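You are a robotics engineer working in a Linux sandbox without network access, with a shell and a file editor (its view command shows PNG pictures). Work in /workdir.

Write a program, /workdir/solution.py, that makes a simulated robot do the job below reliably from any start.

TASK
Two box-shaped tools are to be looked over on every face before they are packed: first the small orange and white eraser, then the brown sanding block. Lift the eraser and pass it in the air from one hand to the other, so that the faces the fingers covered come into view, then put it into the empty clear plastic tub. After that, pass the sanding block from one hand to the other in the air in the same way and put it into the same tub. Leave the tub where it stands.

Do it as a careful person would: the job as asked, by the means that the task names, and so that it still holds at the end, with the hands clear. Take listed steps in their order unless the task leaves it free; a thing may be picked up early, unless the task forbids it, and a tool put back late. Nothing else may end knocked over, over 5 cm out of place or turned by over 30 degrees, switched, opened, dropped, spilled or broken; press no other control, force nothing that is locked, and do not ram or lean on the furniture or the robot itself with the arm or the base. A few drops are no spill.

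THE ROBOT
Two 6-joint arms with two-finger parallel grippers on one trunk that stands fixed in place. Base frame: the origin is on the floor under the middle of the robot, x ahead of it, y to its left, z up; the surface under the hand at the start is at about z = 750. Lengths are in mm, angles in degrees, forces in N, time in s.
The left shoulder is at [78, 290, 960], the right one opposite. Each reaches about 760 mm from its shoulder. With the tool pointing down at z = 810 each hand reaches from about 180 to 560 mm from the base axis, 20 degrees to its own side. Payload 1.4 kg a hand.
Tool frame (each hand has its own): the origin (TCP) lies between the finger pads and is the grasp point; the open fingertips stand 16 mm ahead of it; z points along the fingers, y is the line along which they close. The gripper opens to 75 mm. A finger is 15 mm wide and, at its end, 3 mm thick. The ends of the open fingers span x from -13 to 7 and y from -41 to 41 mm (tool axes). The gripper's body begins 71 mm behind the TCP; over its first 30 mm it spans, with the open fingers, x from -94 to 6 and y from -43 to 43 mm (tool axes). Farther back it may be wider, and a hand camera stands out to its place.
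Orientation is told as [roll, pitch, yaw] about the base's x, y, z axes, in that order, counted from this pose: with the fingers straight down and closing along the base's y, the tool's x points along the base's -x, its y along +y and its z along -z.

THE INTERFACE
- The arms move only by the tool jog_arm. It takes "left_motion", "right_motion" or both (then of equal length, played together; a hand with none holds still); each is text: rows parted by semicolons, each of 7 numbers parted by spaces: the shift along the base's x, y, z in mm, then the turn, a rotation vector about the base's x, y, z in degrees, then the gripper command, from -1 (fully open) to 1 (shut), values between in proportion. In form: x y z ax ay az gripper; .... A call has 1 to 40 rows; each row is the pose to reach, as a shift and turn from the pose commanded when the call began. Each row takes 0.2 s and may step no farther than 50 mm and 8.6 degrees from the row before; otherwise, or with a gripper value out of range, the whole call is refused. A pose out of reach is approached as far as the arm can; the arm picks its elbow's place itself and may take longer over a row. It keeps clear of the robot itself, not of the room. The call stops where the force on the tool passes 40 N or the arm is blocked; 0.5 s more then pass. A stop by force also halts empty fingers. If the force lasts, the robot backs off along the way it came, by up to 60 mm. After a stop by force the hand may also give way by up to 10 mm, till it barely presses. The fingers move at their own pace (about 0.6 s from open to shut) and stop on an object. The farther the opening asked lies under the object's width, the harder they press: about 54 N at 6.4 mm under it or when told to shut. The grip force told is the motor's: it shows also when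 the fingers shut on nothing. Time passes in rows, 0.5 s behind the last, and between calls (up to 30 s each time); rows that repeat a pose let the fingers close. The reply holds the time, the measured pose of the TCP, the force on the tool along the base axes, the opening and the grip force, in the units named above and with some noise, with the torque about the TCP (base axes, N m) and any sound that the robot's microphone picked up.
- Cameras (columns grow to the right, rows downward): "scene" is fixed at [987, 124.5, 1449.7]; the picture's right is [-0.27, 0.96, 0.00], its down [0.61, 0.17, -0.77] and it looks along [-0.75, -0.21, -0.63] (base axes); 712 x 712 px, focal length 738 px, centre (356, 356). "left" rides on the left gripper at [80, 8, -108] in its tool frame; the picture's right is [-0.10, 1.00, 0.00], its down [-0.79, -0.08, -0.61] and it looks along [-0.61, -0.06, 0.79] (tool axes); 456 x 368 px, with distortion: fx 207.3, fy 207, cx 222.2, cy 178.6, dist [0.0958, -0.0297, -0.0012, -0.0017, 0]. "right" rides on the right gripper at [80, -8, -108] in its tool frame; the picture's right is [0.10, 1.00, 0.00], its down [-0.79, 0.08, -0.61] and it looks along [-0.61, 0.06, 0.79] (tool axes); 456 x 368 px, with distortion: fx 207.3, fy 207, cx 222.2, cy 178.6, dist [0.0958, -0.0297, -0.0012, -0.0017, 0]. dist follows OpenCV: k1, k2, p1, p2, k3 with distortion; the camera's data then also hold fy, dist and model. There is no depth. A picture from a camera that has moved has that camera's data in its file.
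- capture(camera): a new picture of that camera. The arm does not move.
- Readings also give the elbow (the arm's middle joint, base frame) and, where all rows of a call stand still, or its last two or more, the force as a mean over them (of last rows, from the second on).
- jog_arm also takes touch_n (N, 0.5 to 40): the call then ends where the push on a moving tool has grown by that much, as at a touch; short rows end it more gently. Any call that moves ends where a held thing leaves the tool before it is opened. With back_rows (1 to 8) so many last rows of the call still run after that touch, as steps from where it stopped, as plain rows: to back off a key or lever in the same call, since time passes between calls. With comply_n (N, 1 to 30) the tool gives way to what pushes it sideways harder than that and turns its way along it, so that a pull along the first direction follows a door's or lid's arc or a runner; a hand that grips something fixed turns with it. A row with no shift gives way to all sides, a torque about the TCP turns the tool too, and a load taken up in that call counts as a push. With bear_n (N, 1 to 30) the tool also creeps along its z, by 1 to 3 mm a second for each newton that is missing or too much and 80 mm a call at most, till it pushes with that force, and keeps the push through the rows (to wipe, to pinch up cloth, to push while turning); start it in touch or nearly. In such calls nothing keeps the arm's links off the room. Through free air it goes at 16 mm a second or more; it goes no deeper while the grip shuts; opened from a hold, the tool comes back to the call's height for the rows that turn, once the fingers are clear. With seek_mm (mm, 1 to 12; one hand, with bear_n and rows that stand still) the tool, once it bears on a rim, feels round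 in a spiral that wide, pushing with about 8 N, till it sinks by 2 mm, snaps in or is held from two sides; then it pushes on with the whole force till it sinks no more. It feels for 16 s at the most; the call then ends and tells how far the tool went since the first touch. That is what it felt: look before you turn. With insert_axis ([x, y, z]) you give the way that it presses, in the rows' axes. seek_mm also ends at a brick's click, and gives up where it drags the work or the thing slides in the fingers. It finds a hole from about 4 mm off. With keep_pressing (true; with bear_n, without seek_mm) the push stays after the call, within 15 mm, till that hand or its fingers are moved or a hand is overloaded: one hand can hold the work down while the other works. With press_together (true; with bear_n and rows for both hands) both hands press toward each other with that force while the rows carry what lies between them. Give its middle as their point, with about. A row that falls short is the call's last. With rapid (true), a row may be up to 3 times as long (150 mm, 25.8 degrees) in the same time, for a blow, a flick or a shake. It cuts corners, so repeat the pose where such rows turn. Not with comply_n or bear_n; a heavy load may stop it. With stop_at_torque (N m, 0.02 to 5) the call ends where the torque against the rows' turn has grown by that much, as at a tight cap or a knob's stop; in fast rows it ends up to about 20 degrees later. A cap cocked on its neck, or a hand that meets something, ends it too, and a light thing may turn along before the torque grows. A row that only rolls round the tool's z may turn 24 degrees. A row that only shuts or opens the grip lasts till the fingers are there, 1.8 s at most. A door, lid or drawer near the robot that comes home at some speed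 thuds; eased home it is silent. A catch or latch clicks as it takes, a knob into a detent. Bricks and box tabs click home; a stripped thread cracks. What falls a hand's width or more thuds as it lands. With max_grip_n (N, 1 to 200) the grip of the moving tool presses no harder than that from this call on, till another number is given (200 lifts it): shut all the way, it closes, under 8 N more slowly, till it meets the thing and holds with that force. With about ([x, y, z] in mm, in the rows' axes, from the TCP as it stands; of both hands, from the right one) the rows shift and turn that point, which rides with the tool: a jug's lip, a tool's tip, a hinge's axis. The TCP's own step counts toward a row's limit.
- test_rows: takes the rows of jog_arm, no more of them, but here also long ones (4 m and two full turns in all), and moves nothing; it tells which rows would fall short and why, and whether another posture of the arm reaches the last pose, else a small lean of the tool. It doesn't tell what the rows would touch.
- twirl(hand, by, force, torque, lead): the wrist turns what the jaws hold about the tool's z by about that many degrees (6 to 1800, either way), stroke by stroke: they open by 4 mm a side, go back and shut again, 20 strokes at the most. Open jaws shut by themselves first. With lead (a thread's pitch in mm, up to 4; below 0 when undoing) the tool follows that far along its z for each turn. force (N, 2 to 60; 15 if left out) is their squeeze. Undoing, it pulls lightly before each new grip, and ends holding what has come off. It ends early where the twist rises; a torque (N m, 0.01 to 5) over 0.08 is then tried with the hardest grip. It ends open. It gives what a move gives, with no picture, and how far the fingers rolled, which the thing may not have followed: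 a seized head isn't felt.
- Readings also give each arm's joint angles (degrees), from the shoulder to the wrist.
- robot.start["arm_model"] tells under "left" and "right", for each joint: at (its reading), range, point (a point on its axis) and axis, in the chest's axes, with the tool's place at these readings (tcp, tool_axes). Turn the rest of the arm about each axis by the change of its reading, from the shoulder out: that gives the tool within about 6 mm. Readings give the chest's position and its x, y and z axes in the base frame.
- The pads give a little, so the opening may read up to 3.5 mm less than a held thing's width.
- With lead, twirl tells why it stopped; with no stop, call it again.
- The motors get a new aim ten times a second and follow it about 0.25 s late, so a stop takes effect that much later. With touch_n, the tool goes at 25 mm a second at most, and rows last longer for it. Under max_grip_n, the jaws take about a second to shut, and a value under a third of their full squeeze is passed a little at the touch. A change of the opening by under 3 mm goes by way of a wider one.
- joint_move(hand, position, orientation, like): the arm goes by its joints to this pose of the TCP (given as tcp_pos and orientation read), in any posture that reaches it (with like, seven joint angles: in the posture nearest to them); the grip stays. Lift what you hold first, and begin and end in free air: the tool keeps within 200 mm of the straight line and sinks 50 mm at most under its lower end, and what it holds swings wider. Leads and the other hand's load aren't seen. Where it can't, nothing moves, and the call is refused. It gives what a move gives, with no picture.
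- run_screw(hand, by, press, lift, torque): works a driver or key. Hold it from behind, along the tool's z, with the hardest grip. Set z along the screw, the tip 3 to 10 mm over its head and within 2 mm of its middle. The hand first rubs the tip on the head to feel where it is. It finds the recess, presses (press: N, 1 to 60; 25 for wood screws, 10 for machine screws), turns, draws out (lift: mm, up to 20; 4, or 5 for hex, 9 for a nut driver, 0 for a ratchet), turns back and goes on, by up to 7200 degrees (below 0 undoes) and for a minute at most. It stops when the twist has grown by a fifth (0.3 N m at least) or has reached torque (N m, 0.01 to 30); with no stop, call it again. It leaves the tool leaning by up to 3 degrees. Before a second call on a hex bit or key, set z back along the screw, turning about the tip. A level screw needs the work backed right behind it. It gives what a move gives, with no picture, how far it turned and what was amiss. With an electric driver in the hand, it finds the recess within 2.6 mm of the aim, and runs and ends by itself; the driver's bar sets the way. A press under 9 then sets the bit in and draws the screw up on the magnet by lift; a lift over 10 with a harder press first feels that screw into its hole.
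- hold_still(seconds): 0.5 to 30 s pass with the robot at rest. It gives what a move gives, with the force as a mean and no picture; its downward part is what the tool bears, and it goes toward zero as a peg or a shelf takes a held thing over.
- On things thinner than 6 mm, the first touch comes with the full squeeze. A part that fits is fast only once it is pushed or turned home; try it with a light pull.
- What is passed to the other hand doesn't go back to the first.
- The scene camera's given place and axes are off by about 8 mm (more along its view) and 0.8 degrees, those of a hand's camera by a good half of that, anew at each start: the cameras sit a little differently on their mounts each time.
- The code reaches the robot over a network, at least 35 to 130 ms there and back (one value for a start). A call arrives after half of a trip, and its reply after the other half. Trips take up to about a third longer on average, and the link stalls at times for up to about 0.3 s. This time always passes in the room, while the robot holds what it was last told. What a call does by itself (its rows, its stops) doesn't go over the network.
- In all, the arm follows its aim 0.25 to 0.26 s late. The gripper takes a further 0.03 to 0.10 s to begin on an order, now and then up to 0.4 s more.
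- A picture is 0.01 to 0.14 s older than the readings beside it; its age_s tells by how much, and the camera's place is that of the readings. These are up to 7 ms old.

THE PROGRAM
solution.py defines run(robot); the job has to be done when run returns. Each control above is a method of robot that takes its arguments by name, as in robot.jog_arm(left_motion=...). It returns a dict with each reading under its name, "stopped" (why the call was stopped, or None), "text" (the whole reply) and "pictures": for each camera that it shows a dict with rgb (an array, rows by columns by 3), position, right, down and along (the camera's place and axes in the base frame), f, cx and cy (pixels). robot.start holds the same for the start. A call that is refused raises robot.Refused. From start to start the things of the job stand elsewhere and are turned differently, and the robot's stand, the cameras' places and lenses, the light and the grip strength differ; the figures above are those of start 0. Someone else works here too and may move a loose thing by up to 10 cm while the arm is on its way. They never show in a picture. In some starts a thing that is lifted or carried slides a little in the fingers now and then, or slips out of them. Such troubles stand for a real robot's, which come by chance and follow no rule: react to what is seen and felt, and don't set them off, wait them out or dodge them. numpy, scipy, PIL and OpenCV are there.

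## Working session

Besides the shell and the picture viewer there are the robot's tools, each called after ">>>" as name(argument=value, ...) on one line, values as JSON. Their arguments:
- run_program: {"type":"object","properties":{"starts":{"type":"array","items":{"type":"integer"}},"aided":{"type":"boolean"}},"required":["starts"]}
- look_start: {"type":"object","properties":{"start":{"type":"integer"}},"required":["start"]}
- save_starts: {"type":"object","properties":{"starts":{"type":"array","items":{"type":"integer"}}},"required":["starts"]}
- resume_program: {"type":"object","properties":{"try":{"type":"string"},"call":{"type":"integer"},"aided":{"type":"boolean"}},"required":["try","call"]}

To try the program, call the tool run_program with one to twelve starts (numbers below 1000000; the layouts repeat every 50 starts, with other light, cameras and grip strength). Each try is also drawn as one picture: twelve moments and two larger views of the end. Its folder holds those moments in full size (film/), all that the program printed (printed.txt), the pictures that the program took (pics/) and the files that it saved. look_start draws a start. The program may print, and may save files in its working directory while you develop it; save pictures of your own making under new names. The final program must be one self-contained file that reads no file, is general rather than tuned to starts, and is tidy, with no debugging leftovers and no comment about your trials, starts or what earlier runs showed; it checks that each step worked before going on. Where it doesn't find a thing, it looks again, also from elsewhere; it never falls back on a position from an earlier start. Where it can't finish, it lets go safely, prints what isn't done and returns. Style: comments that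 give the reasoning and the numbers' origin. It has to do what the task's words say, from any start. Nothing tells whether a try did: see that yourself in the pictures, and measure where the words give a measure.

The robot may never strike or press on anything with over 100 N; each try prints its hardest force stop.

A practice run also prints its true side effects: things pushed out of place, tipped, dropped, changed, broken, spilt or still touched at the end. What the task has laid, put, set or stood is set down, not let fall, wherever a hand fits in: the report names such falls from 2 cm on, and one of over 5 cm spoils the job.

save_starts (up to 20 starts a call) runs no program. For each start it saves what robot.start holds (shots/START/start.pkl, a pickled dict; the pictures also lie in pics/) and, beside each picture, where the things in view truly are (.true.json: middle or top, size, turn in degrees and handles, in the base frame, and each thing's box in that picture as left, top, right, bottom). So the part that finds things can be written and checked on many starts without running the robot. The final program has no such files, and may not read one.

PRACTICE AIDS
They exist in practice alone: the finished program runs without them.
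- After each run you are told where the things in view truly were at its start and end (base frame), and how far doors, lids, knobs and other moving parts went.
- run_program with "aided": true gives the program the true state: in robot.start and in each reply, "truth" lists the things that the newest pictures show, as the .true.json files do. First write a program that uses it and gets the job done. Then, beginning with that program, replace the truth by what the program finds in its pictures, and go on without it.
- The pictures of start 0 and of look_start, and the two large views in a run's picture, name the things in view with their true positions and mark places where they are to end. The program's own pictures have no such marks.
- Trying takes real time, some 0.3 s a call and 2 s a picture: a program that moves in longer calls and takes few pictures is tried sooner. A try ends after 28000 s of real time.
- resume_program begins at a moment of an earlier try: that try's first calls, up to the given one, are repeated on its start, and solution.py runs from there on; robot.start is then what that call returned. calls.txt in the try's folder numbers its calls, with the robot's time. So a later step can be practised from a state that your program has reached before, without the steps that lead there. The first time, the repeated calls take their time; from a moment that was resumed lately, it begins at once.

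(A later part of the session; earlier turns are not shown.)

```bash
cd /workdir; cat src/c_arm.py src/c_plan.py
```

```text
# ---------------------------------------------------------------- the arms' geometry

class Arm:
    """Joint angles from tool poses and back, for one pose or a stack, by the robot's arm model."""
    JOINTS = [0, 1, 3, 4, 5, 6]       # the third of the seven readings is no joint

    def __init__(self, start, side):
        model = start["arm_model"][side]
        chest = pose(true_axes(np.array(start["chest axes"]).T), start["chest position"])
        self.at = np.array(model["at"])[self.JOINTS] * DEG
        self.low, self.high = np.array(model["range"])[self.JOINTS].T * DEG
        self.points = p = carry(chest, np.array(model["point"])[self.JOINTS])
        self.axes = a = unit(np.array(model["axis"])[self.JOINTS] @ chest[:3, :3].T)
        self.home = chest @ pose(true_axes(np.array(model["tool_axes"]).T), model["tcp"])
        self.wrist = p[5] + a[5] * ((p[4] - p[5]) @ a[5])      # where the last two axes meet
        self.upper, self.fore = p[2] - p[1], p[3] - p[2]
        self.bend = angle_about(a[1], self.upper, self.fore)
        # With the elbow within some 20 degrees of straight, the hand strays from its reading
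        # by centimetres for seconds after each move, so that counts as the joint's limit.
        self.straight = self.at[2] - self.bend
        self.low[2] = self.straight + 22 * DEG

    def swing(self, joint, angle):
        point = self.points[joint]
        return pose(place=point) @ turned(self.axes[joint], angle) @ pose(place=-point)

    def tool(self, joints):
        result = self.home
        for joint in reversed(range(6)):
            result = self.swing(joint, joints[..., joint] - self.at[joint]) @ result
        return result

    def joints(self, tool):
        """The elbow-up posture.  The first joint turns the arm's plane through the wrist; the
        next three are parallel and pitch the hand in that plane; the last two make up the rest."""
        p, a = self.points, self.axes
        motion = tool @ inverse(self.home)
        slew = angle_about(a[0], self.wrist - p[0], carry(motion, self.wrist[None])[..., 0, :] - p[0])
        motion = self.swing(0, -slew) @ motion
        pitch = angle_about(a[1], a[5], motion[..., :3, :3] @ a[5])
        rest = turned(a[1], -pitch) @ motion
        tilt = angle_about(a[4], a[5], rest[..., :3, :3] @ a[5])
        roll = angle_about(a[5], a[4], (turned(a[4], -tilt) @ rest)[..., :3, :3] @ a[4])
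        span = (carry(motion, self.wrist[None])[..., 0, :] - p[1]
                - turned(a[1], pitch)[..., :3, :3] @ (self.wrist - p[3]))
        upper, fore = np.linalg.norm(self.upper), np.linalg.norm(self.fore)
        cosine = ((span ** 2).sum(-1) - upper ** 2 - fore ** 2) / (2 * upper * fore)
        # Beyond reach the bend goes on below zero, so that a search can tell how far beyond.
        elbow = np.arccos(np.clip(cosine, -1, 1)) - np.tanh(np.maximum(cosine - 1, 0)) - self.bend
        shoulder = angle_about(a[1], self.upper + turned(a[1], elbow)[..., :3, :3] @ self.fore, span)
        changes = np.stack([slew, shoulder, elbow, pitch - shoulder - elbow, tilt, roll], -1)
        return (self.at + changes + np.pi) % (2 * np.pi) - np.pi

    def margin(self, tool):
        """Degrees that the tightest joint has to spare at this pose."""
        joints = self.joints(tool)
        return np.minimum(joints - self.low, self.high - joints).min(-1) / DEG

    def strain(self, joints):
        """Two measures that grow as the elbow and the wrist come near to straight."""
        angles = np.stack([joints[..., 2] - self.straight, joints[..., 4]], -1)
        return 1 / np.maximum(np.sin(angles), 0.25)

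    def raised(self, joints, rise):
        """The posture with the hand higher by about rise, lifted from the shoulder so that the elbow stays bent."""
        lift = np.array([0, 1, 0, -1, 0, 0]) * DEG
        gain = (self.tool(joints + lift) - self.tool(joints))[..., 2, 3]
        return np.clip(joints + (rise / gain)[..., None] * lift, -np.inf, np.maximum(self.high, joints))


# ---------------------------------------------------------------- planning

# Each plan is the cheapest of many candidates.  A cost grows with the square of what a
# candidate lacks of a comfortable margin; small costs on top prefer an upright tool.
SPARE = 14.0                          # degrees that each joint should have left
ROOM = 12.0                           # mm that the hand should keep from things
MOST_LEAN, MOST_PITCH = 26 * DEG, 35 * DEG
# A hand may truly be 15 mm lower than it reads, and sags by as much again on a long way.
TRAVEL_Z = TABLE_Z + Tub.HEIGHT + 40
HOVER = TRAVEL_Z - TABLE_Z            # how far above its goal a hand begins to close in


def search(cost, bounds):
    """The parameters of least cost within these bounds; cost takes a stack of parameter sets."""
    return differential_evolution(lambda tries: cost(tries.T), bounds, popsize=20, maxiter=60, seed=0,
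                                  vectorized=True, updating="deferred", polish=False).x


def lack(value, wanted):
    return np.maximum(wanted - value, 0) ** 2


def turning_cost(tools, now):
    """Keeps a plan that is made again from close by from turning the hand round for a slight gain."""
    return 0 if now is None else 4 * (3 - (tools[:, :3, :3] * now[:3, :3]).sum((1, 2)))


def leaning(pitch, roll):
    """A turn about the tool's y, which leaves the pads' planes as they are, then about its x."""
    return turned(X, roll) @ turned(Y, pitch)


def reaching_to(tool, points, depth):
    """The tool poses, moved along their parent's z till the foremost of these points is at depth."""
    return shifted(z=depth - carry(tool, points)[..., 2].max(-1)) @ tool


def way_up(tool, slant):
    """The way out, per mm of height: straight up (slant 0), along the fingers (1) or between."""
    way = -tool[:, :3, 2] * slant[:, None] + Z * (1 - slant[:, None])
    return way / np.maximum(way[:, 2:], 0.3)


def lengthwise(held):
    """The turn by right angles that names a held box's axes like the tool's own: y across the
    pads and x along the box toward its free end, which gravity can only turn toward the tool's z."""
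    along = held[:3, 0] * np.sign(held[:3, 0] @ (X + Z))
    return squaring(held, frame(along, np.cross(along, Y)))


def in_tub(tub, at):
    return bool(TUB.distance(carry(inverse(tub), at[None, :3, 3]) * (1, 1, 0), inside=True)[0] > 0)


def room_among(points, things, inside):
    """Least distance of each set of points from the tub and the boxes in things: {model: pose}."""
    room = np.full(points.shape[:-2], np.inf)
    for model, at in things.items():
        local = carry(inverse(at), points)
        room = np.minimum(room, (TUB.distance(local, inside) if model is TUB else model.distance(local)).min(-1))
    return room


class Grasp:
    """How a hand takes a lying box: by its two sides, near one end.

    The other end is then on the camera's side, where the fingers' edges are straight and
    leave most room for the second hand.  tool and way are in the box's axes."""

    def __init__(self, arm, box, at, others, now=None):
        self.arm, self.box, self.at, self.others, self.now = arm, box, at, others, now
        index, up = upper_side(at)
        self.upright = squaring(at, frame(at[:3, 0 if index else 1], -up))
        self.length, self.width, self.height = np.abs(self.upright[:3, :3].T) @ box.size
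        self.inside = in_tub(others[TUB], at)
        # Between the tub's walls there is only room for a narrow and shallow grasp.
        leeway, most_depth = (12, 18) if self.inside else (18, 28)
        self.opening = min(self.width + leeway, FULL_OPENING)
        self.points = gripper_points(self.opening)
        # The tips stop 4 mm short of the table, except at a thin box, where they need all its height.
        self.depth = min(max(self.height - 4, 13), most_depth)
        # Leaning sideways lifts one finger, which must still meet the box 8 mm under its top.
        self.most_roll = roll = np.arcsin(min(2 * (self.depth - 8) / (self.opening + self.width), 0.4))
        bounds = [(-1, 1), (-MOST_PITCH, MOST_PITCH), (-roll, roll), (0, 1), (0, self.length / 2)]
        choice = search(lambda tries: self.judge(tries)[0], bounds)
        self.choice = choice #dev
        self.cost, self.spare, self.room, self.tool, self.way = (value[0] for value in self.judge(choice[None]))
        # The tub is light, so a finger that brushes its wall only shifts it a little.
        self.possible = index != 0 and self.spare > 3 and self.room > (-4 if self.inside else 2)

    def judge(self, tries):
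        flip, pitch, roll, slant, inset = tries.T
        # The pads cover about the outer third, unless something is in the way there.
        from_end = 13 + (self.length - 62) / 3 + inset
        lean = shifted(x=from_end - self.length / 2) @ leaning(pitch, roll)
        # Leaning sideways, the tool is shifted so that the tips still straddle the box evenly.
        lean = shifted(y=-lean[:, 1, 2] * (FINGER_TIP - self.depth / 2)) @ lean
        lean = reaching_to(lean, self.points[:8], self.depth - self.height / 2)
        tool = self.upright @ turned(Z, np.pi * (flip > 0)) @ lean
        world = self.at @ tool
        way = way_up(world, slant)
        path = np.array([pose(place=rise * way) @ world for rise in (0, 15, 35, HOVER)])
        spare = self.arm.margin(path[[0, -1]]).min(0)
        # The fingers' slanting backs come close to the table when the tool leans their way.
        heel = self.height / 2 - carry(lean, self.points[self.points[:, 2] < -40])[..., 2].max(-1)
        room = np.minimum(room_among(carry(path[:3], self.points), self.others, self.inside).min(0), heel - 6)
        # Held farther in, by however much, the box will have to be set aside and taken anew.
        cost = (lack(spare, SPARE) + 2 * lack(room, ROOM) + 0.02 * lack(spare, 30) + (1 - slant) ** 2
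                + 40 * np.tanh(inset / 4) + (pitch / (8 * DEG)) ** 2 + 25 * (roll / self.most_roll) ** 2
                + turning_cost(world, self.now))
        return cost, spare, room, tool, way @ self.at[:3, :3]

    def way_with_load(self):
        """The way out: the way in, unless the box would catch on something, such as the tub's overhanging rim."""
        asides = np.array(list(itertools.product(*2 * [np.arange(-2, 3) / 4], [0])))
        ways, tool = self.at[:3, :3] @ self.way + asides, self.at @ self.tool
        rises = np.array([pose(place=rise * ways) for rise in (20, 40, 60, HOVER)])
        points = np.vstack([carry(self.at, self.box.points), carry(tool, self.points)])
        room = room_among(carry(rises[:3], points), self.others, self.inside).min(0)
        cost = lack(room, ROOM) + lack(self.arm.margin(rises[3] @ tool), SPARE / 2) + 100 * (asides ** 2).sum(1)
        note('lift', asides[np.argmin(cost)], room[np.argmin(cost)], room[12]) #dev
        return ways[np.argmin(cost)] @ self.at[:3, :3]


def second_grip(size, offset, pitch):
    """Tool pose of the second hand in a box's axes, if those are named as the tool's own.

    The tool stands back from the middle by offset.  Its tips reach over the middle of the
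    pads' faces but stop 3 mm short of the far side, on which the box is to be stood."""
    tool = shifted(x=-offset) @ turned(Y, pitch)
    return reaching_to(tool, gripper_points(0)[:8], min(size[2] - 3, 38) - size[2] / 2)


class Placing:
    """Where a hand sets a box down, and along which way it goes in and out.

    thing, way and the pose reserved for the block are in the axes of the site: the tub, or a
    spot on the table.  Far parts can only be reached with a leaning tool.  Before the pass the
    grip is still open to choice (held is None), and is pitched so that the box stays level."""

    def __init__(self, arm, box, site, things, held=None, now=None, reserved=None,
                 floor=Tub.FLOOR, along=(-55, 55), across=(-40, 40)):
        self.arm, self.box, self.site, self.things = arm, box, site, things
        self.held, self.now, self.reserved, self.floor = held, now, reserved, floor
        self.inside, self.to_one_side = site is things[TUB], sum(across) != 0
        self.square = turned(X, 90 * DEG) if held is None else lengthwise(held)
        self.size = np.abs(self.square[:3, :3].T) @ box.size
        self.opening = min(self.size[1] + 12, 70)
        self.points = gripper_points(self.opening)
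        lean = (-MOST_LEAN, MOST_LEAN)
        choice = search(lambda tries: self.judge(tries)[0], [along, across, (-np.pi, np.pi), lean, lean, lean, (0, 1)])
        self.pitch = choice[3]
        self.choice = choice #dev
        self.cost, self.spare, self.room, self.thing, self.way = (value[0] for value in self.judge(choice[None]))
        self.possible = self.spare > 3 and self.room > 2

    def judge(self, tries):
        along, across, turn, pitch, tilt, roll, slant = tries.T
        if self.held is None:
            grip = self.square @ second_grip(self.size, self.size[0] / 4, pitch)
        else:
            grip, pitch = inverse(self.held), 0
        thing = shifted(along, across) @ turned(Z, turn) @ pose(DOWN) @ leaning(tilt, roll) @ inverse(self.square)
        lowest = np.minimum(carry(thing, self.box.corners)[..., 2].min(-1),
                            carry(thing @ grip, self.points[:8])[..., 2].min(-1))
        thing = shifted(z=self.floor - lowest) @ thing
        tool = self.site @ thing @ grip
        way = way_up(tool, slant)
        rises = np.array([pose(place=rise * way) for rise in (0, 20, 45, 70, HOVER)])
        spare = self.arm.margin(rises[[0, -1]] @ tool).min(0)
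        rooms = np.array([room_among(carry(rises[:4] @ at, points), self.things, self.inside).min(0)
                          for at, points in ((tool, self.points), (self.site @ thing, self.box.points))])
        room = rooms.min(0)
        # A box that is let go while tilted by more than some 20 degrees would topple.
        cost = (lack(spare, SPARE) + 2 * lack(room, ROOM) + 0.02 * lack(spare, 30)
                + 0.05 * lack(rooms, 2 * ROOM).sum(0) + (1 - slant) ** 2 + turning_cost(tool, self.now)
                + (pitch / (10 * DEG)) ** 2 + (tilt / (3 * DEG)) ** 2 + (roll / (4 * DEG)) ** 2)
        if self.reserved is not None:
            cost += lack(room_among(carry(thing, self.box.points), {BLOCK: self.reserved}, True), 24) / 2
        if self.to_one_side:
            cost += lack(np.abs(across), 22) / 10
        if not self.inside:            # it has to be picked up again, by a hand that is turned otherwise
            berth = room_among(carry(self.site @ thing, self.box.points), self.things, False)
            cost += lack(berth, 90) / 20 + (across / 50) ** 2
        return cost, spare, room, thing, way @ self.site[:3, :3]


def shared_placing(arms, tub):
    """The eraser's placing that leaves the block, which the other arm brings, a good place too."""
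    plans = []
    for across in ((-40, 0), (0, 40)):
        block = Placing(arms[1], BLOCK, tub, {TUB: tub}, across=across)
        eraser = Placing(arms[0], ERASER, tub, {TUB: tub}, reserved=block.thing)
        plans.append((block.cost + eraser.cost, eraser))
        eraser.block = block #dev
    return min(plans, key=lambda plan: plan[0])[1]


class Passing:
    """How the second hand takes a box from the first, and where in the air they meet.

    The second hand comes from the side, at right angles to the first and with its straight
    edges facing the first one's, and closes on the two faces that the first does not cover."""
    # Held out like this, a hand may truly be 60 mm from where it reads.  So the second hand looks
    # from far back along its z before it comes to its stand-off, and the box is kept higher than usual.
    FAR, STAND_OFF, RETREAT = (120.0, 160.0), 75.0, 70.0

    def __init__(self, giver, taker, box, pitch, avoid=()):
        self.giver, self.taker, self.box, self.avoid = giver, taker, box, avoid
        held = giver.held
        square = lengthwise(held) @ pose(frame(-X, SIDE[giver.side] * Y))
        self.size = size = np.abs(square[:3, :3].T) @ box.size
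        self.opening = min(size[1] + 26, FULL_OPENING)
        self.release = min(size[2] + 20, FULL_OPENING)
        # As near the middle as leaves room between the hands; if none does, with less pitch.
        offsets = np.arange(size[0] / 6, size[0] / 2 - 9)
        for share in (1, 0.5, 0):
            grips = square @ second_grip(size, offsets, np.full(len(offsets), pitch * share))
            rooms = self.between(held @ grips)
            choice = np.argmin(2 * lack(rooms, ROOM + 2) + 4 * np.arange(len(offsets)))
            self.grip, self.room = grips[choice], rooms[choice]
            if self.room > ROOM - 4:
                break
        # Around this pose both arms have most to spare: the first hand points forward on the
        # second one's side, and the second hand's camera looks down on the box.
        self.usual = pose(frame((0, -0.6 * SIDE[giver.side], -0.8), X), (490, -200 * SIDE[giver.side], 950))
        choice = search(lambda tries: self.judge(tries)[0], [(-60, 60), (-80, 80), (-30, 70)] + 3 * [(-0.5, 0.5)])
        self.cost, self.spare, self.tool = (value[0] for value in self.judge(choice[None]))
        self.choice = choice #dev
        self.possible = self.spare > 3 and self.room > ROOM / 2

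    def between(self, takers):
        """Least room between the hands as one comes and the other goes; takers in the giver's axes."""
        backs = [shifted(z=-back) for back in (0, 15, 30)]
        ways = np.array([takers @ back for back in backs] + [inverse(back) @ takers for back in backs])
        return np.minimum(
            gripper_distance(carry(ways, gripper_points(self.opening, 4)), self.release).min((0, -1)),
            gripper_distance(carry(inverse(ways), gripper_points(self.release, 4)), self.opening).min((0, -1)))

    def judge(self, tries):
        shift, turn = tries[:, :3], tries[:, 3:]
        giver = pose(rot(turn) @ self.usual[:3, :3], self.usual[:3, 3] + shift)
        taker = giver @ self.giver.held @ self.grip
        spare, low = np.inf, carry(giver @ self.giver.held, self.box.corners)[..., 2].min(-1) - 40
        for hand, tool, back in ((self.giver, giver, self.RETREAT), (self.taker, taker, self.FAR[0])):
            ends = np.array([tool, tool @ shifted(z=-back)])
            spare = np.minimum(spare, hand.arm.margin(ends).min(0))
            low = np.minimum(low, carry(ends, gripper_points(FULL_OPENING, 30))[..., 2].min((0, -1)))
        cost = lack(spare, 28) / 4 + lack(low, TRAVEL_Z) + ((shift / 25) ** 2 + (turn / (6 * DEG)) ** 2).sum(1)
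        for place in self.avoid:
            cost += lack(np.linalg.norm(giver[:, :3, 3] - place, axis=1), 70) / 20
        return cost, spare, giver
```

```bash
cd /workdir; cat src/d_hand.py
```

```text
# ---------------------------------------------------------------- moving a hand

# How far each joint's command can change before friction lets the joint follow (either way
# from the middle), from the difference between commanded and read angles.
PLAY = np.array([0.2, 0.7, 0.35, 0.2, 0.3, 0.2]) * DEG
ROW_TURN, MOST_ROWS = 6.5 * DEG, 40   # under the interface's 8.6 degrees a row; its rows a call
ROW_STRAIN = 0.06                     # a third of the change at which a stretched arm begins to stray
BRISK, GENTLE = 35.0, 8.0             # mm a row: in free air, and close to things


def line(a, b):
    """Closely spaced poses on the straight way from a to b."""
    shift, turn = difference(a, b)
    share = np.linspace(0, 1, 10 + int(np.linalg.norm(shift) + np.linalg.norm(turn) / DEG))[:, None]
    return pose(rot(share * turn) @ a[:3, :3], a[:3, 3] + share * shift)


def camera_pose(picture):
    axes = np.column_stack([picture["right"], picture["down"], picture["along"]])
    return pose(true_axes(axes), picture["position"])


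class Hand:
    """One arm with its gripper and camera.  All its poses are as the robot reads them."""

    def __init__(self, robot, side, readings):
        self.robot, self.side, self.readings = robot, side, readings
        self.arm = Arm(robot.start, side)
        self.grip = -1.0
        self.slack = np.zeros(6)          # where each joint's command stands within its play
        self.box, self.held = None, None  # what it holds, and that box's pose in tool axes
        self.last_look = None             # the picture for which that pose holds
        self.failures = 0                 # steps that have failed since it took that box
        self.way_out = None               # while it is among things: the pose to go back to
        picture = robot.start["pictures"][side]
        self.given_mount = inverse(self.tool) @ camera_pose(picture)
        quality, mount = fit_mount(picture, self.given_mount, side, self.opening)
        self.mount = mount if quality > SEEN else self.given_mount
        note(side, 'mount', quality) #dev

    @property
    def tool(self):
        axes = Rotation.from_euler("xyz", self.readings[self.side + "_orientation"], degrees=True)
        return pose(axes.as_matrix() @ DOWN, self.readings[self.side + "_tcp_pos"])

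    @property
    def opening(self):
        return self.readings[self.side + "_opening"]

    def jog(self, rows):
        text = ";".join(" ".join("%.2f" % value for value in (*row, self.grip)) for row in rows)
        try:
            self.readings.update(self.robot.jog_arm(**{self.side + "_motion": text}))
        except self.robot.Refused as refusal:
            raise Trouble("a move of the %s hand was refused: %s" % (self.side, refusal))
        if self.readings["stopped"]:
            self.slack = np.zeros(6)
            raise Trouble("the %s hand was stopped: %s" % (self.side, self.readings["stopped"]))

    def set_opening(self, opening):
        grip = 1 - 2 * opening / FULL_OPENING
        if grip != self.grip:
            self.grip = grip
            self.jog(np.zeros((2, 6)))

    def grips(self, box, held):
        """Whether the shut fingers stand on the box, sitting so; the pads give by up to 3.5 mm."""
        width = np.abs(held[1, :3]).round() @ box.size
        return self.grip == 1 and width - 5 < self.opening < width + 3

    def take(self, box, at):
        """Shut the fingers on a box that is seen at this pose."""
        held, opening = centred(inverse(self.tool) @ at), self.opening
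        self.set_opening(0)
        note('closed', self.side, self.opening, held[:3, 3]) #dev
        if not self.grips(box, held):
            self.set_opening(opening)
            raise Trouble("the %s hand did not get the %s" % (self.side, box.name))
        self.box, self.held, self.last_look, self.failures = box, held, None, 0
        self.look()

    def holds(self):
        """Whether the box that the hand took is still in it."""
        if self.box and not self.grips(self.box, self.held):
            self.box = None
        return self.box is not None

    def let_go(self, opening):
        self.box = None
        self.set_opening(opening)

    def follow(self, path, pace):
        """Run along closely spaced poses, the first of which is where the hand is."""
        shifts = np.linalg.norm(np.diff(path[:, :3, 3], axis=0), axis=1)
        turns = np.linalg.norm(rotvec(inverse(path[:-1]) @ path[1:]), axis=1)
        strains = np.abs(np.diff(self.arm.strain(self.arm.joints(path)), axis=0)).max(1)
        effort = np.append(0, np.cumsum(np.max([shifts / pace, turns / ROW_TURN, strains / ROW_STRAIN], 0)))
        marks = np.linspace(0, effort[-1], 2 + int(effort[-1]))[1:-1]
        poses = path[[0, *np.searchsorted(effort, marks), -1]]
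        before = self.arm.joints(self.tool)
        for first in range(0, len(poses) - 1, MOST_ROWS):
            rows = [difference(poses[first], p) for p in poses[first + 1:first + 1 + MOST_ROWS]]
            self.jog([(*shift, *turn / DEG) for shift, turn in rows])
        # A joint that moved was dragged along, so its command leads by the whole play.
        asked = self.arm.joints(path[-1]) - self.arm.joints(path[0])
        moved = self.arm.joints(self.tool) - before
        self.slack = np.where(moved * np.sign(asked) > 0.25 * PLAY, np.sign(moved) * PLAY,
                              np.clip(self.slack + asked - moved, -PLAY, PLAY))

    def go(self, goal, pace=GENTLE, within=2.0, tries=3):
        """Go straight to a pose, and correct till the reading is within so many mm and degrees.

        Returns False if the hand stays behind, as when it rests on something."""
        if self.arm.margin(goal) < -3:
            raise Trouble("the %s hand cannot reach where it should go" % self.side)
        wanted, in_vain = self.arm.joints(goal), np.zeros(3)
        for _ in range(tries):
            start = self.tool
            if apart(start, goal) < within:
                break
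            # Each joint is told to go beyond by the play that it has to take up.
            error = wanted - self.arm.joints(start)
            beyond = np.where(np.abs(error) > 0.05 * DEG, np.sign(error) * PLAY - self.slack, 0)
            self.follow(line(start, self.arm.tool(wanted + beyond)), pace)
            note('    go', apart(start, goal), apart(self.tool, goal)) #dev
            way, made = (difference(start, end)[0] for end in (goal, self.tool))
            in_vain = in_vain + way if made @ way < 0.3 * way @ way else np.zeros(3)
            # Friction swallows less than this; more would only press harder, so it is taken back.
            if np.linalg.norm(in_vain) > 11:
                self.follow(line(self.tool, nudged(self.tool, -in_vain)), pace)
                note('    STALL', in_vain) #dev
                return False
        return True

    def travel(self, goal):
        """Go a long way by turning all joints evenly, raised wherever that would lead too low."""
        if apart(self.tool, goal) < 15:
            return
        start, end = self.arm.joints(self.tool), self.arm.joints(goal)
        joints = np.linspace(start, end, 10 + int(4 * np.abs(end - start).max() / DEG))
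        points, height = gripper_points(FULL_OPENING, 30), TRAVEL_Z
        if self.box:
            # A load that slides may swing down by half its length, so the way arches by that.
            points = np.vstack([points, carry(self.held, self.box.corners)])
            places = self.arm.tool(joints)[:, :2, 3]
            from_ends = np.linalg.norm(places[:, None] - places[[0, -1]], axis=-1).min(1)
            height = height + np.minimum(from_ends / 2, self.box.size[0] / 2)
        for _ in range(2):
            lowest = carry(self.arm.tool(joints), points)[..., 2].min(1)
            joints = self.arm.raised(joints, np.maximum(height - lowest, 0))
        path = self.arm.tool(joints)
        self.follow(np.concatenate([line(self.tool, path[0]), path, line(path[-1], goal)]), BRISK)
        note(self.side, 'travel off', *difference(self.tool, goal), 'margin', self.arm.margin(path).min()) #dev
        # In free air the hand ends within 20 mm of its goal; farther off, it presses on something.
        if apart(self.tool, goal) > 28:
            self.follow(line(self.tool, nudged(self.tool, difference(goal, self.tool)[0])), BRISK)
            raise Trouble("the %s hand did not get to where it was sent" % self.side)

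    def withdraw(self):
        """Go back out from among things."""
        if self.way_out is not None:
            self.follow(line(self.tool, self.way_out), 2 * GENTLE)
            self.way_out = None

    def park(self):
        """Out to the side, clear of the other arm and of the scene camera's view; a load stays over the table."""
        x, pitch = (420, 20 * DEG) if self.box else (300, 0)
        self.travel(pose(rot(-pitch * Y) @ DOWN, (x, 460 * SIDE[self.side], 980)))

    def look(self, aloft=False):
        """A new picture from the hand's camera, with the hand's own parts and its load masked."""
        picture = self.robot.capture(camera=self.side)["pictures"][self.side]
        tool = camera_pose(picture) @ inverse(self.given_mount)
        view = View(picture, tool @ self.mount)
        view.pivot, view.aloft = tool[:3, 3], aloft or self.box is not None
        view.hidden = view.cover([carry(tool, piece) for piece in gripper_pieces(self.opening)], 3)
        view.picture = picture #dev
        if self.box:
            self.check_load(view, tool)
            view.hidden |= view.cover([carry(tool @ self.held, self.box.corners)], 4)
        return view

    def inspect_load(self):
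        """Learn how the box sits now, before a plan is made for it."""
        with contextlib.suppress(Misfit):
            self.look()

    def check_load(self, view, tool):
        """Make sure that the box is still held, and that it sits as it did."""
        box, before = self.box, self.held
        if not self.holds():
            raise Trouble("the %s hand has lost the %s" % (self.side, box.name))
        self.last_look = self.last_look or view
        if self.last_look is view or looks_the_same(view, self.last_look, box, tool @ before):
            show(view, 'same', box, tool @ self.held, 1, extra=(tool, before)) #dev
            return
        self.last_look = view
        quality, self.held = refit_held(view, tool, box, before)
        show(view, 'load', box, tool @ self.held, quality, extra=(tool, before)) #dev
        note('load', self.side, quality, self.held[:3, 3], rotvec(self.held @ lengthwise(self.held)) / DEG, 'op', self.opening) #dev
        if apart(before, self.held) > 5:
            raise Misfit("the %s has shifted in the %s hand" % (box.name, self.side))


class Watch:
    """A thing at rest as one hand's camera sees it, while that hand closes in on it.

    The hand's errors of reading go into the pose that it sees, so they cancel when the hand is
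    steered by that pose.  Goals are tool poses in the thing's own axes."""

    def __init__(self, hand, model, at, in_front=None):
        self.hand, self.model, self.at, self.in_front = hand, model, at, in_front
        self.first_axes = at[:3, :3]
        self.up = upper_side(at)[1] @ at[:3, :3] if in_front is None else None

    def look(self, least=SEEN):
        # One picture tells a box's turn only roughly; tied to the first look's, it cannot creep.
        prior = near(pose(self.first_axes, self.at[:3, 3]), 5, 2 * DEG)
        view = self.hand.look(aloft=self.in_front is not None)
        quality, at = track(view, self.model, self.at, prior, 8, self.in_front)
        show(view, 'watch', self.model, at, quality, self.in_front, extra=(self.at, self.first_axes)) #dev
        note('watch', self.model.name, quality, difference(self.at, at)[0], difference(self.at, at)[1] / DEG) #dev
        if quality < least:
            raise Trouble("the %s is not where the %s hand last saw it" % (self.model.name, self.hand.side))
        if quality > SEEN:
            self.at = at

    def advance(self, goal, **options):
        """Move to a goal.  A standing thing that seems tilted shows by how much the hand's own tilt
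        is misread; the shift is turned back by that, so that the hand goes truly down and not askew."""
        shift, turn = difference(self.hand.tool, self.at @ goal)
        if self.up is not None:
            shift = rot(turn_onto(self.at[:3, :3] @ self.up, Z)) @ shift
        return self.hand.go(nudged(self.hand.tool, shift, turn), **options)

    def steer(self, goal, looks, within=3.0, least=SEEN):
        """Move and look in turn till the hand is seen to be at the goal, within so many mm and degrees."""
        free = self.advance(goal)
        for _ in range(looks):
            self.look(least)
            note('  steer', difference(self.hand.tool, self.at @ goal)[0], difference(self.hand.tool, self.at @ goal)[1] / DEG) #dev
            # A hand that rests on something only a little short of its goal is there.
            if apart(self.hand.tool, self.at @ goal) < (within if free else 2 * within):
                return
            if not free:
                raise Trouble("the %s hand is held up on its way to the %s" % (self.hand.side, self.model.name))
            free = self.advance(goal)

    def way_out(self, way):
        """The pose above the hand's present one, along a way that is given in the thing's axes."""
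        level = rot(turn_onto(self.at[:3, :3] @ self.up, Z)) @ self.at[:3, :3]
        return nudged(self.hand.tool, HOVER * level @ way)
```

```bash
cd /workdir; cat src/e_job.py
```

```text
# ---------------------------------------------------------------- the job

ATTEMPTS = 20                         # for each box; a slide, a slip or a moved thing costs one
# Where a hand looks down from if the scene camera misses something: x, and y on its own side.
# Together these pictures cover what the arms can reach.
LOOKOUTS = ((340, 330), (440, 330), (440, 110), (340, 110))
MOST_LOOKS = 3                        # from above a thing, each followed by a new plan


def levelled(view, model, at, floor=shifted(z=TABLE_Z)):
    """A fitted pose set level with the floor and moved along the line of sight till the thing is on it."""
    at, eye = inverse(floor) @ at, (inverse(floor) @ view.camera)[:3, 3]
    index, up = upper_side(at)
    height, sight = 0 if model is TUB else model.size[index] / 2, at[:3, 3] - eye
    return floor @ pose(rot(turn_onto(up, Z)) @ at[:3, :3], eye + sight * (height - eye[2]) / sight[2])


def same_way_round(tub, before):
    """The tub looks the same after half a turn; this is the one of its two poses that is nearer before."""
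    return tub if tub[:3, 0] @ before[:3, 0] > 0 else tub @ turned(Z, np.pi)


def similar_posture(a, b):
    """Whether the arm's readings err about alike at these two tool poses, so that one look serves both."""
    return np.linalg.norm(difference(a, b)[1]) < 30 * DEG


def bottom(box, at):
    return carry(at, box.corners)[:, 2].min()


class Job:
    def __init__(self, robot):
        self.robot, self.readings = robot, dict(robot.start)
        self.hands = {side: Hand(robot, side, self.readings) for side in SIDE}
        self.things = {}                  # where the tub and the boxes that are still to be fetched lie
        self.stale = True                 # whether they have to be found anew
        self.owner = {}                   # the hand that last held each box
        self.passed = set()               # the boxes that have gone from hand to hand
        self.to_stay = set()              # those of them that are in the tub and are not to be taken up again
        self.packed = {}                  # those that were then seen there, with their poses in the tub's axes
        self.misses = []                  # where a hand, looking from close by, did not find the present box
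        self.blind_spots = []             # where in the air the second hand did not see it
        self.intent = None                # the placing in view of which the present box is passed

    def partner(self, hand):
        return self.hands[OTHER[hand.side]]

    # ------------------------------------------------------------ looking

    def views(self):
        """Pictures of the table: the scene camera's and, as long as more are wanted, the free hands'."""
        for hand in self.hands.values():
            hand.park()
        picture = self.robot.capture(camera="scene")["pictures"]["scene"]
        view = View(picture, camera_pose(picture))
        view.picture = picture #dev
        yield view
        for hand in self.hands.values():
            if not hand.box:
                hand.set_opening(FULL_OPENING)
                for x, y in LOOKOUTS:
                    hand.travel(pose(DOWN, (x, y * SIDE[hand.side], TRAVEL_Z + 40)))
                    yield hand.look()
                hand.park()

    def survey(self, wanted):
        """Find the wanted things anew, and on the way any other box that the hands must keep clear of."""
        held = [hand.box for hand in self.hands.values()]
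        models = [model for model in (TUB, BLOCK, ERASER) if model not in held and model not in self.packed]
        best, things = dict.fromkeys(models, FAIR), {}
        # What has twice turned out not to be the box is a look-alike.
        ruled_out = [a for a, b in itertools.combinations(self.misses, 2) if np.linalg.norm(a - b) < 25]
        for view in self.views():
            if view.pivot is None:
                board = find_board(view, shifted(650, 0, TABLE_Z), 150, 700)
                note('board', None if board is None else board[:3, 3]) #dev
                things.update({} if board is None else {BOARD: board})
            for model in (model for model in models if best[model] < SURE):
                quality, at = find_tub(view) if model is TUB else find_box(view, model, ruled_out)
                show(view, 'survey', model, at, quality) #dev
                note('survey', model.name, quality, None if at is None else (levelled(view, model, at)[:3, 3], upper_side(at)[0])) #dev
                if quality > best[model]:
                    best[model], things[model] = quality, levelled(view, model, at)
                    if model is ERASER and BLOCK in things:
                        # Seen against the block's top, it must have fallen onto the block.
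                        on_top = levelled(view, model, at, shifted(z=2 * things[BLOCK][2, 3] - TABLE_Z))
                        foot = np.append(on_top[:2, 3], bottom(ERASER, on_top))
                        if room_among(foot[None], {BLOCK: things[BLOCK]}, False) < 1:
                            things[model] = on_top
            if all(best[model] >= SURE for model in wanted):
                break
        for model in wanted:
            if model not in things:
                self.misses = []
                raise Trouble("the %s was not found" % model.name)
        things[TUB] = same_way_round(things[TUB], self.things.get(TUB, things[TUB]))
        self.things, self.stale = things, False

    def in_tub_things(self, tub):
        return {TUB: tub, **{box: tub @ at for box, at in self.packed.items()}}

    # ------------------------------------------------------------ the steps

    def choose_grasp(self, box, others):
        """The hand that gets at a box best; a box that has slipped goes back to the same hand if it can."""
        plans = [(hand, Grasp(hand.arm, box, self.things[box], others)) for hand in self.hands.values()]
        note('grasps', [(h.side, round(g.cost, 1), round(g.spare), round(g.room)) for h, g in plans]) #dev
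        plans = [(hand, grasp) for hand, grasp in plans if grasp.possible]
        return min(plans, key=lambda plan: (plan[0] is not self.owner.get(box), plan[1].cost), default=None)

    def others(self, box):
        """What a hand must keep clear of at a box: all but the box itself and what it lies on."""
        level = bottom(box, self.things[box])
        things = {**self.things, **self.in_tub_things(self.things[TUB])}
        return {model: at for model, at in things.items()
                if model in (TUB, BOARD) or (model is not box and at[2, 3] > level)}

    def sight_box(self, hand, box, others):
        """Where a hand that is over a box sees it and the things near it: (pose, others)."""
        at, view = self.things[box], hand.look()
        quality, seen = refind_box(view, box, at, bottom(box, at))
        show(view, 'hover', box, seen, quality, extra=at) #dev
        note('hover', quality, difference(at, seen)[0], difference(at, seen)[1] / DEG) #dev
        if quality < SEEN:
            self.misses.append(at[:2, 3])
            raise Trouble("the %s is not where it was seen" % box.name)
        # The things near by seem to be off as the box does; tub and board are looked at if they show.
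        error = seen @ squaring(seen, at[:3, :3]) @ inverse(at)
        others = {model: error @ p for model, p in others.items()}
        if BOARD in others:
            board = find_board(view, others[BOARD] @ shifted(y=at[1, 3]), 40, 200)
            note('nearboard', None if board is None else (inverse(others[BOARD]) @ board)[:3, 3]) #dev
            others[BOARD] = others[BOARD] if board is None else board
        quality, tub = track(view, TUB, others[TUB], near(others[TUB], 8, 4 * DEG), 15)
        show(view, 'neartub', TUB, tub, quality) #dev
        note('neartub', quality, difference(others[TUB], tub)[0]) #dev
        if quality > SURE:
            others[TUB] = tub
            # The tub, being large, tells the distance better than the eraser in it does.
            if box is ERASER and in_tub(tub, seen):
                seen = levelled(view, box, seen, tub @ shifted(z=TUB.FLOOR))
        return seen, others

    def pick(self, box, hand, grasp):
        """Take a lying box and lift it."""
        self.partner(hand).park()
        others = grasp.others
        for looks in itertools.count():
            above = grasp.at @ pose(place=HOVER * grasp.way) @ grasp.tool
            settled = looks == MOST_LOOKS or (looks and similar_posture(hand.tool, above))
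            hand.set_opening(grasp.opening)
            hand.travel(above)
            if settled:
                break
            grasp = Grasp(hand.arm, box, *self.sight_box(hand, box, others), hand.tool)
            note('grasp', hand.side, grasp.cost, grasp.spare, grasp.room, grasp.choice[1:3] / DEG, grasp.choice[3:]) #dev
            if not grasp.possible:
                raise Trouble("the %s hand cannot get at the %s" % (hand.side, box.name))

        # An eraser in the tub shows only dimly through the wall, so the hand is then steered by the tub.
        by_tub = box is ERASER and grasp.inside
        watch = Watch(hand, TUB, grasp.others[TUB]) if by_tub else Watch(hand, box, grasp.at)
        lies = inverse(watch.at) @ grasp.at
        hand.way_out = hand.tool
        if grasp.room < 2 * ROOM:
            watch.steer(lies @ pose(place=80 * grasp.way) @ grasp.tool, 2)
        watch.steer(lies @ pose(place=(grasp.depth + 10) * grasp.way) @ grasp.tool, 3)
        watch.steer(lies @ grasp.tool, 2)
        hand.take(box, watch.at @ lies)
        if hand is not self.owner.get(box):
            self.passed.discard(box)
        self.to_stay.discard(box)
        self.owner[box], self.misses = hand, []
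        del self.things[box]
        hand.way_out = watch.way_out(lies[:3, :3] @ grasp.way_with_load())
        hand.withdraw()

    def pass_over(self, box, giver):
        """Hold a box out in the air and have the other hand take it."""
        taker = self.partner(giver)
        giver.inspect_load()
        passing = Passing(giver, taker, box, self.intent.pitch, self.blind_spots[-2:])
        note('passing', passing.cost, passing.spare, passing.room, passing.choice, 'pitch', self.intent.pitch / DEG, inverse(passing.grip)[:3, 3]) #dev
        if not passing.possible:
            self.put_aside(giver)
            raise Misfit("the %s could not be passed as it was held" % box.name)
        taker.park()
        giver.travel(passing.tool)
        giver.look()
        taker.set_opening(passing.opening)
        offered = giver.tool @ giver.held
        in_front = [carry(inverse(giver.held), piece) for piece in gripper_pieces(giver.opening)]

        def sight(at, reach, backs):
            """Where the taker sees the box, from the first of these distances that shows it well."""
            for back in backs:
                taker.travel(at @ passing.grip @ shifted(z=-back))
                view = taker.look(aloft=True)
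                quality, found = find_offered(view, box, pose(offered[:3, :3], at[:3, 3]), reach, in_front)
                show(view, 'pass', box, found, quality, in_front, extra=pose(offered[:3, :3], at[:3, 3])) #dev
                note('pass', back, quality, difference(at, found)[0], difference(offered, found)[1] / DEG) #dev
                if quality > SEEN:
                    return found
            raise Trouble("the %s hand does not see the %s" % (taker.side, box.name))

        # Should this fail, the next pass is made against another background.
        self.blind_spots.append(passing.tool[:3, 3])
        seen = sight(offered, (65, 65), passing.FAR)
        seen = sight(seen, (14, 30), (passing.STAND_OFF, passing.STAND_OFF + 20))
        watch = Watch(taker, box, seen, in_front)
        taker.way_out = taker.tool
        watch.steer(passing.grip @ shifted(z=-min(passing.size[2], 38) - 10), 3)
        # Between four fingers little of the box shows, so a poor last look is not held against it.
        watch.steer(passing.grip, 1, least=SEEN / 2)
        self.robot.capture(camera="scene") #dev
        taker.take(box, watch.at)
        taker.way_out, self.blind_spots = None, []
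        giver.way_out = giver.tool @ shifted(z=-passing.RETREAT)
        self.owner[box] = taker
        self.passed.add(box)
        giver.let_go(passing.release)
        giver.withdraw()

    def plan_placing(self, hand, tub, now=None):
        """A place on the tub's floor or, where what lies there leaves none, on top of that."""
        reserved = self.intent.reserved if hand.box is ERASER else None
        placing = Placing(hand.arm, hand.box, tub, self.in_tub_things(tub), hand.held, now, reserved)
        if placing.room < ROOM / 2 and self.packed:
            top = max(carry(at, box.corners)[:, 2].max() for box, at in self.packed.items())
            on_top = Placing(hand.arm, hand.box, tub, {TUB: tub}, hand.held, now, floor=top)
            placing = min(placing, on_top, key=lambda plan: plan.cost)
        note('placing', placing.cost, placing.spare, placing.room, placing.choice[:2], placing.choice[2:6] / DEG, placing.choice[6], 'floor', placing.floor) #dev
        if not placing.possible:
            box = hand.box
            self.put_aside(hand)
            raise Misfit("the %s did not fit into the tub as it was held" % box.name)
        return placing

    def sight_tub(self, hand):
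        """Where a hand that is over the tub sees it; if its load hides much of it, from a step aside."""
        tub, view = self.things[TUB], hand.look()

        def shown_after(step):
            return Traced(view, TUB, nudged(tub, -step)).share_shown

        steps = [length * rot(angle * DEG * Z) @ X for length in (70, 120) for angle in range(0, 360, 30)]
        steps = [step for step in steps if hand.arm.margin(nudged(hand.tool, step)) > 6]
        if steps and shown_after(np.zeros(3)) < 0.55:
            hand.travel(nudged(hand.tool, max(steps, key=shown_after)))
            view = hand.look()
        quality, seen = find_tub(view, tub)
        show(view, 'tub', TUB, seen, quality, extra=tub) #dev
        if quality < FAIR:
            raise Trouble("the tub is not where it was seen")
        note('tub', quality, difference(tub, seen)[0], difference(tub, same_way_round(seen, tub))[1] / DEG, 'shown', shown_after(np.zeros(3))) #dev
        return same_way_round(seen, tub)

    def set_down(self, box, hand):
        """Stand a box in the tub, let go, and see that it stays there."""
        def over(rise):
            return pose(place=rise * placing.way) @ placing.thing @ inverse(hand.held)

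        self.partner(hand).park()
        hand.inspect_load()
        placing = self.plan_placing(hand, self.things[TUB])
        for looks in itertools.count():
            settled = looks == MOST_LOOKS or (looks and similar_posture(hand.tool, placing.site @ over(HOVER)))
            hand.travel(placing.site @ over(HOVER))
            if settled:
                break
            placing = self.plan_placing(hand, self.sight_tub(hand), hand.tool)

        watch = Watch(hand, TUB, placing.site)
        hand.way_out = hand.tool
        # The block may hide most of the tub, so a poor look leaves the tub's pose as it was.
        watch.steer(over(TUB.HEIGHT - placing.floor + 20), 3, within=4, least=SEEN / 2)
        watch.steer(over(25), 1, least=SEEN / 2)
        # The arm is so soft that aiming 3 mm into the floor only makes sure of a light touch;
        # the hand is sent on a second time only if it is still a good way off.
        watch.advance(over(-3), within=10, tries=2)
        hand.way_out = watch.way_out(placing.way)
        hand.let_go(placing.opening)
        self.to_stay.add(box)
        hand.withdraw()

        view = hand.look()
        quality, tub = track(view, TUB, watch.at, near(watch.at, 8, 3 * DEG), 15)
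        guess = tub @ placing.thing
        found, at = refind_box(view, box, guess, bottom(box, guess))
        show(view, 'after', box, at, found, extra=guess) #dev
        note('after', quality, found, (inverse(tub) @ at)[:3, 3], placing.thing[:3, 3], upper_side(at)[0]) #dev
        if min(quality, found) < SEEN or not in_tub(tub, at):
            raise Trouble("the %s is not seen where it was set down" % box.name)
        self.packed[box] = inverse(tub) @ at

    def put_aside(self, hand):
        """Set what a hand holds on a free spot of the table, in the middle of that arm's reach."""
        site = shifted(480, 230 * SIDE[hand.side], TABLE_Z)
        placing = Placing(hand.arm, hand.box, site, self.things, hand.held, floor=0, along=(-30, 30), across=(-140, 140))
        note('aside', placing.cost, placing.spare, placing.room, placing.choice[:2], placing.choice[2:6] / DEG) #dev
        above, down = (site @ pose(place=rise * placing.way) @ placing.thing @ inverse(hand.held) for rise in (HOVER, -5))
        self.partner(hand).park()
        hand.travel(above)
        hand.way_out = hand.tool
        hand.go(down, tries=1)
        self.things[hand.box] = site @ placing.thing
        hand.let_go(placing.opening)
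        hand.withdraw()

    # ------------------------------------------------------------ trying till it is done

    def attempt(self, box):
        """Go on with a box from wherever it now is."""
        holding = any(hand.holds() for hand in self.hands.values())
        if self.stale or not (holding or box in self.things):
            self.survey([TUB] if holding else [TUB, box])
        tub = self.things[TUB]
        if not holding:
            plan = self.choose_grasp(box, self.others(box))
            if box in self.passed and in_tub(tub, self.things[box]):
                if box in self.to_stay or not plan or plan[0] is not self.owner[box]:
                    self.packed[box] = inverse(tub) @ self.things[box]
                    return
                # It slipped into the tub; as a hand fits in, one try is made to set it down properly.
                self.to_stay.add(box)
            if not plan:
                raise Trouble("no hand can get at the %s" % box.name)
            arms = (self.partner(plan[0]).arm, plan[0].arm)
            self.intent = (shared_placing(arms, tub) if box is ERASER
                           else Placing(arms[0], box, tub, self.in_tub_things(tub)))
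            self.pick(box, *plan)
        if self.owner[box].failures >= 2:
            # The box may sit otherwise than it seems to, or hide too much from the hand's camera.
            self.put_aside(self.owner[box])
            raise Misfit("the %s was set aside to be taken anew" % box.name)
        if box not in self.passed:
            self.pass_over(box, self.owner[box])
        self.set_down(box, self.owner[box])

    def back_off(self):
        """After a trouble: let things come to rest and bring the hands out into free air."""
        self.readings.update(self.robot.hold_still(seconds=1))
        for hand in self.hands.values():
            if not hand.holds() and hand.grip == 1:
                hand.let_go(min(hand.opening + 20, FULL_OPENING))
            hand.withdraw()

    def deliver(self, box):
        """Whether the box could be passed and packed."""
        self.stale = True
        for tried in range(ATTEMPTS):
            try:
                if tried:
                    self.back_off()
                self.attempt(box)
                return True
            except Trouble as trouble:
                print("%s%s." % (str(trouble)[0].upper(), str(trouble)[1:]))
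                note('TROUBLE', trouble) #dev
                if not isinstance(trouble, Misfit):
                    self.stale = True
                    for hand in self.hands.values():
                        hand.failures += 1
        return False

    def finish(self):
        """Put down whatever is still held and take both hands away."""
        for _ in range(3):
            try:
                self.back_off()
                for hand in self.hands.values():
                    if hand.holds():
                        self.put_aside(hand)
                for hand in self.hands.values():
                    hand.park()
                return
            except Trouble as trouble:
                print("While clearing away, %s." % trouble)


def run(robot):
    job = Job(robot)
    for box in (ERASER, BLOCK):
        if not job.deliver(box):
            break
    job.finish()
    for box in (ERASER, BLOCK):
        if box in job.packed:
            print("Done: the %s was passed from hand to hand and is in the tub." % box.name)
        elif box in job.passed:
            print("Not done: the %s was passed from hand to hand but is not seen in the tub." % box.name)
        else:
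            print("Not done: the %s is neither passed nor packed." % box.name)
```

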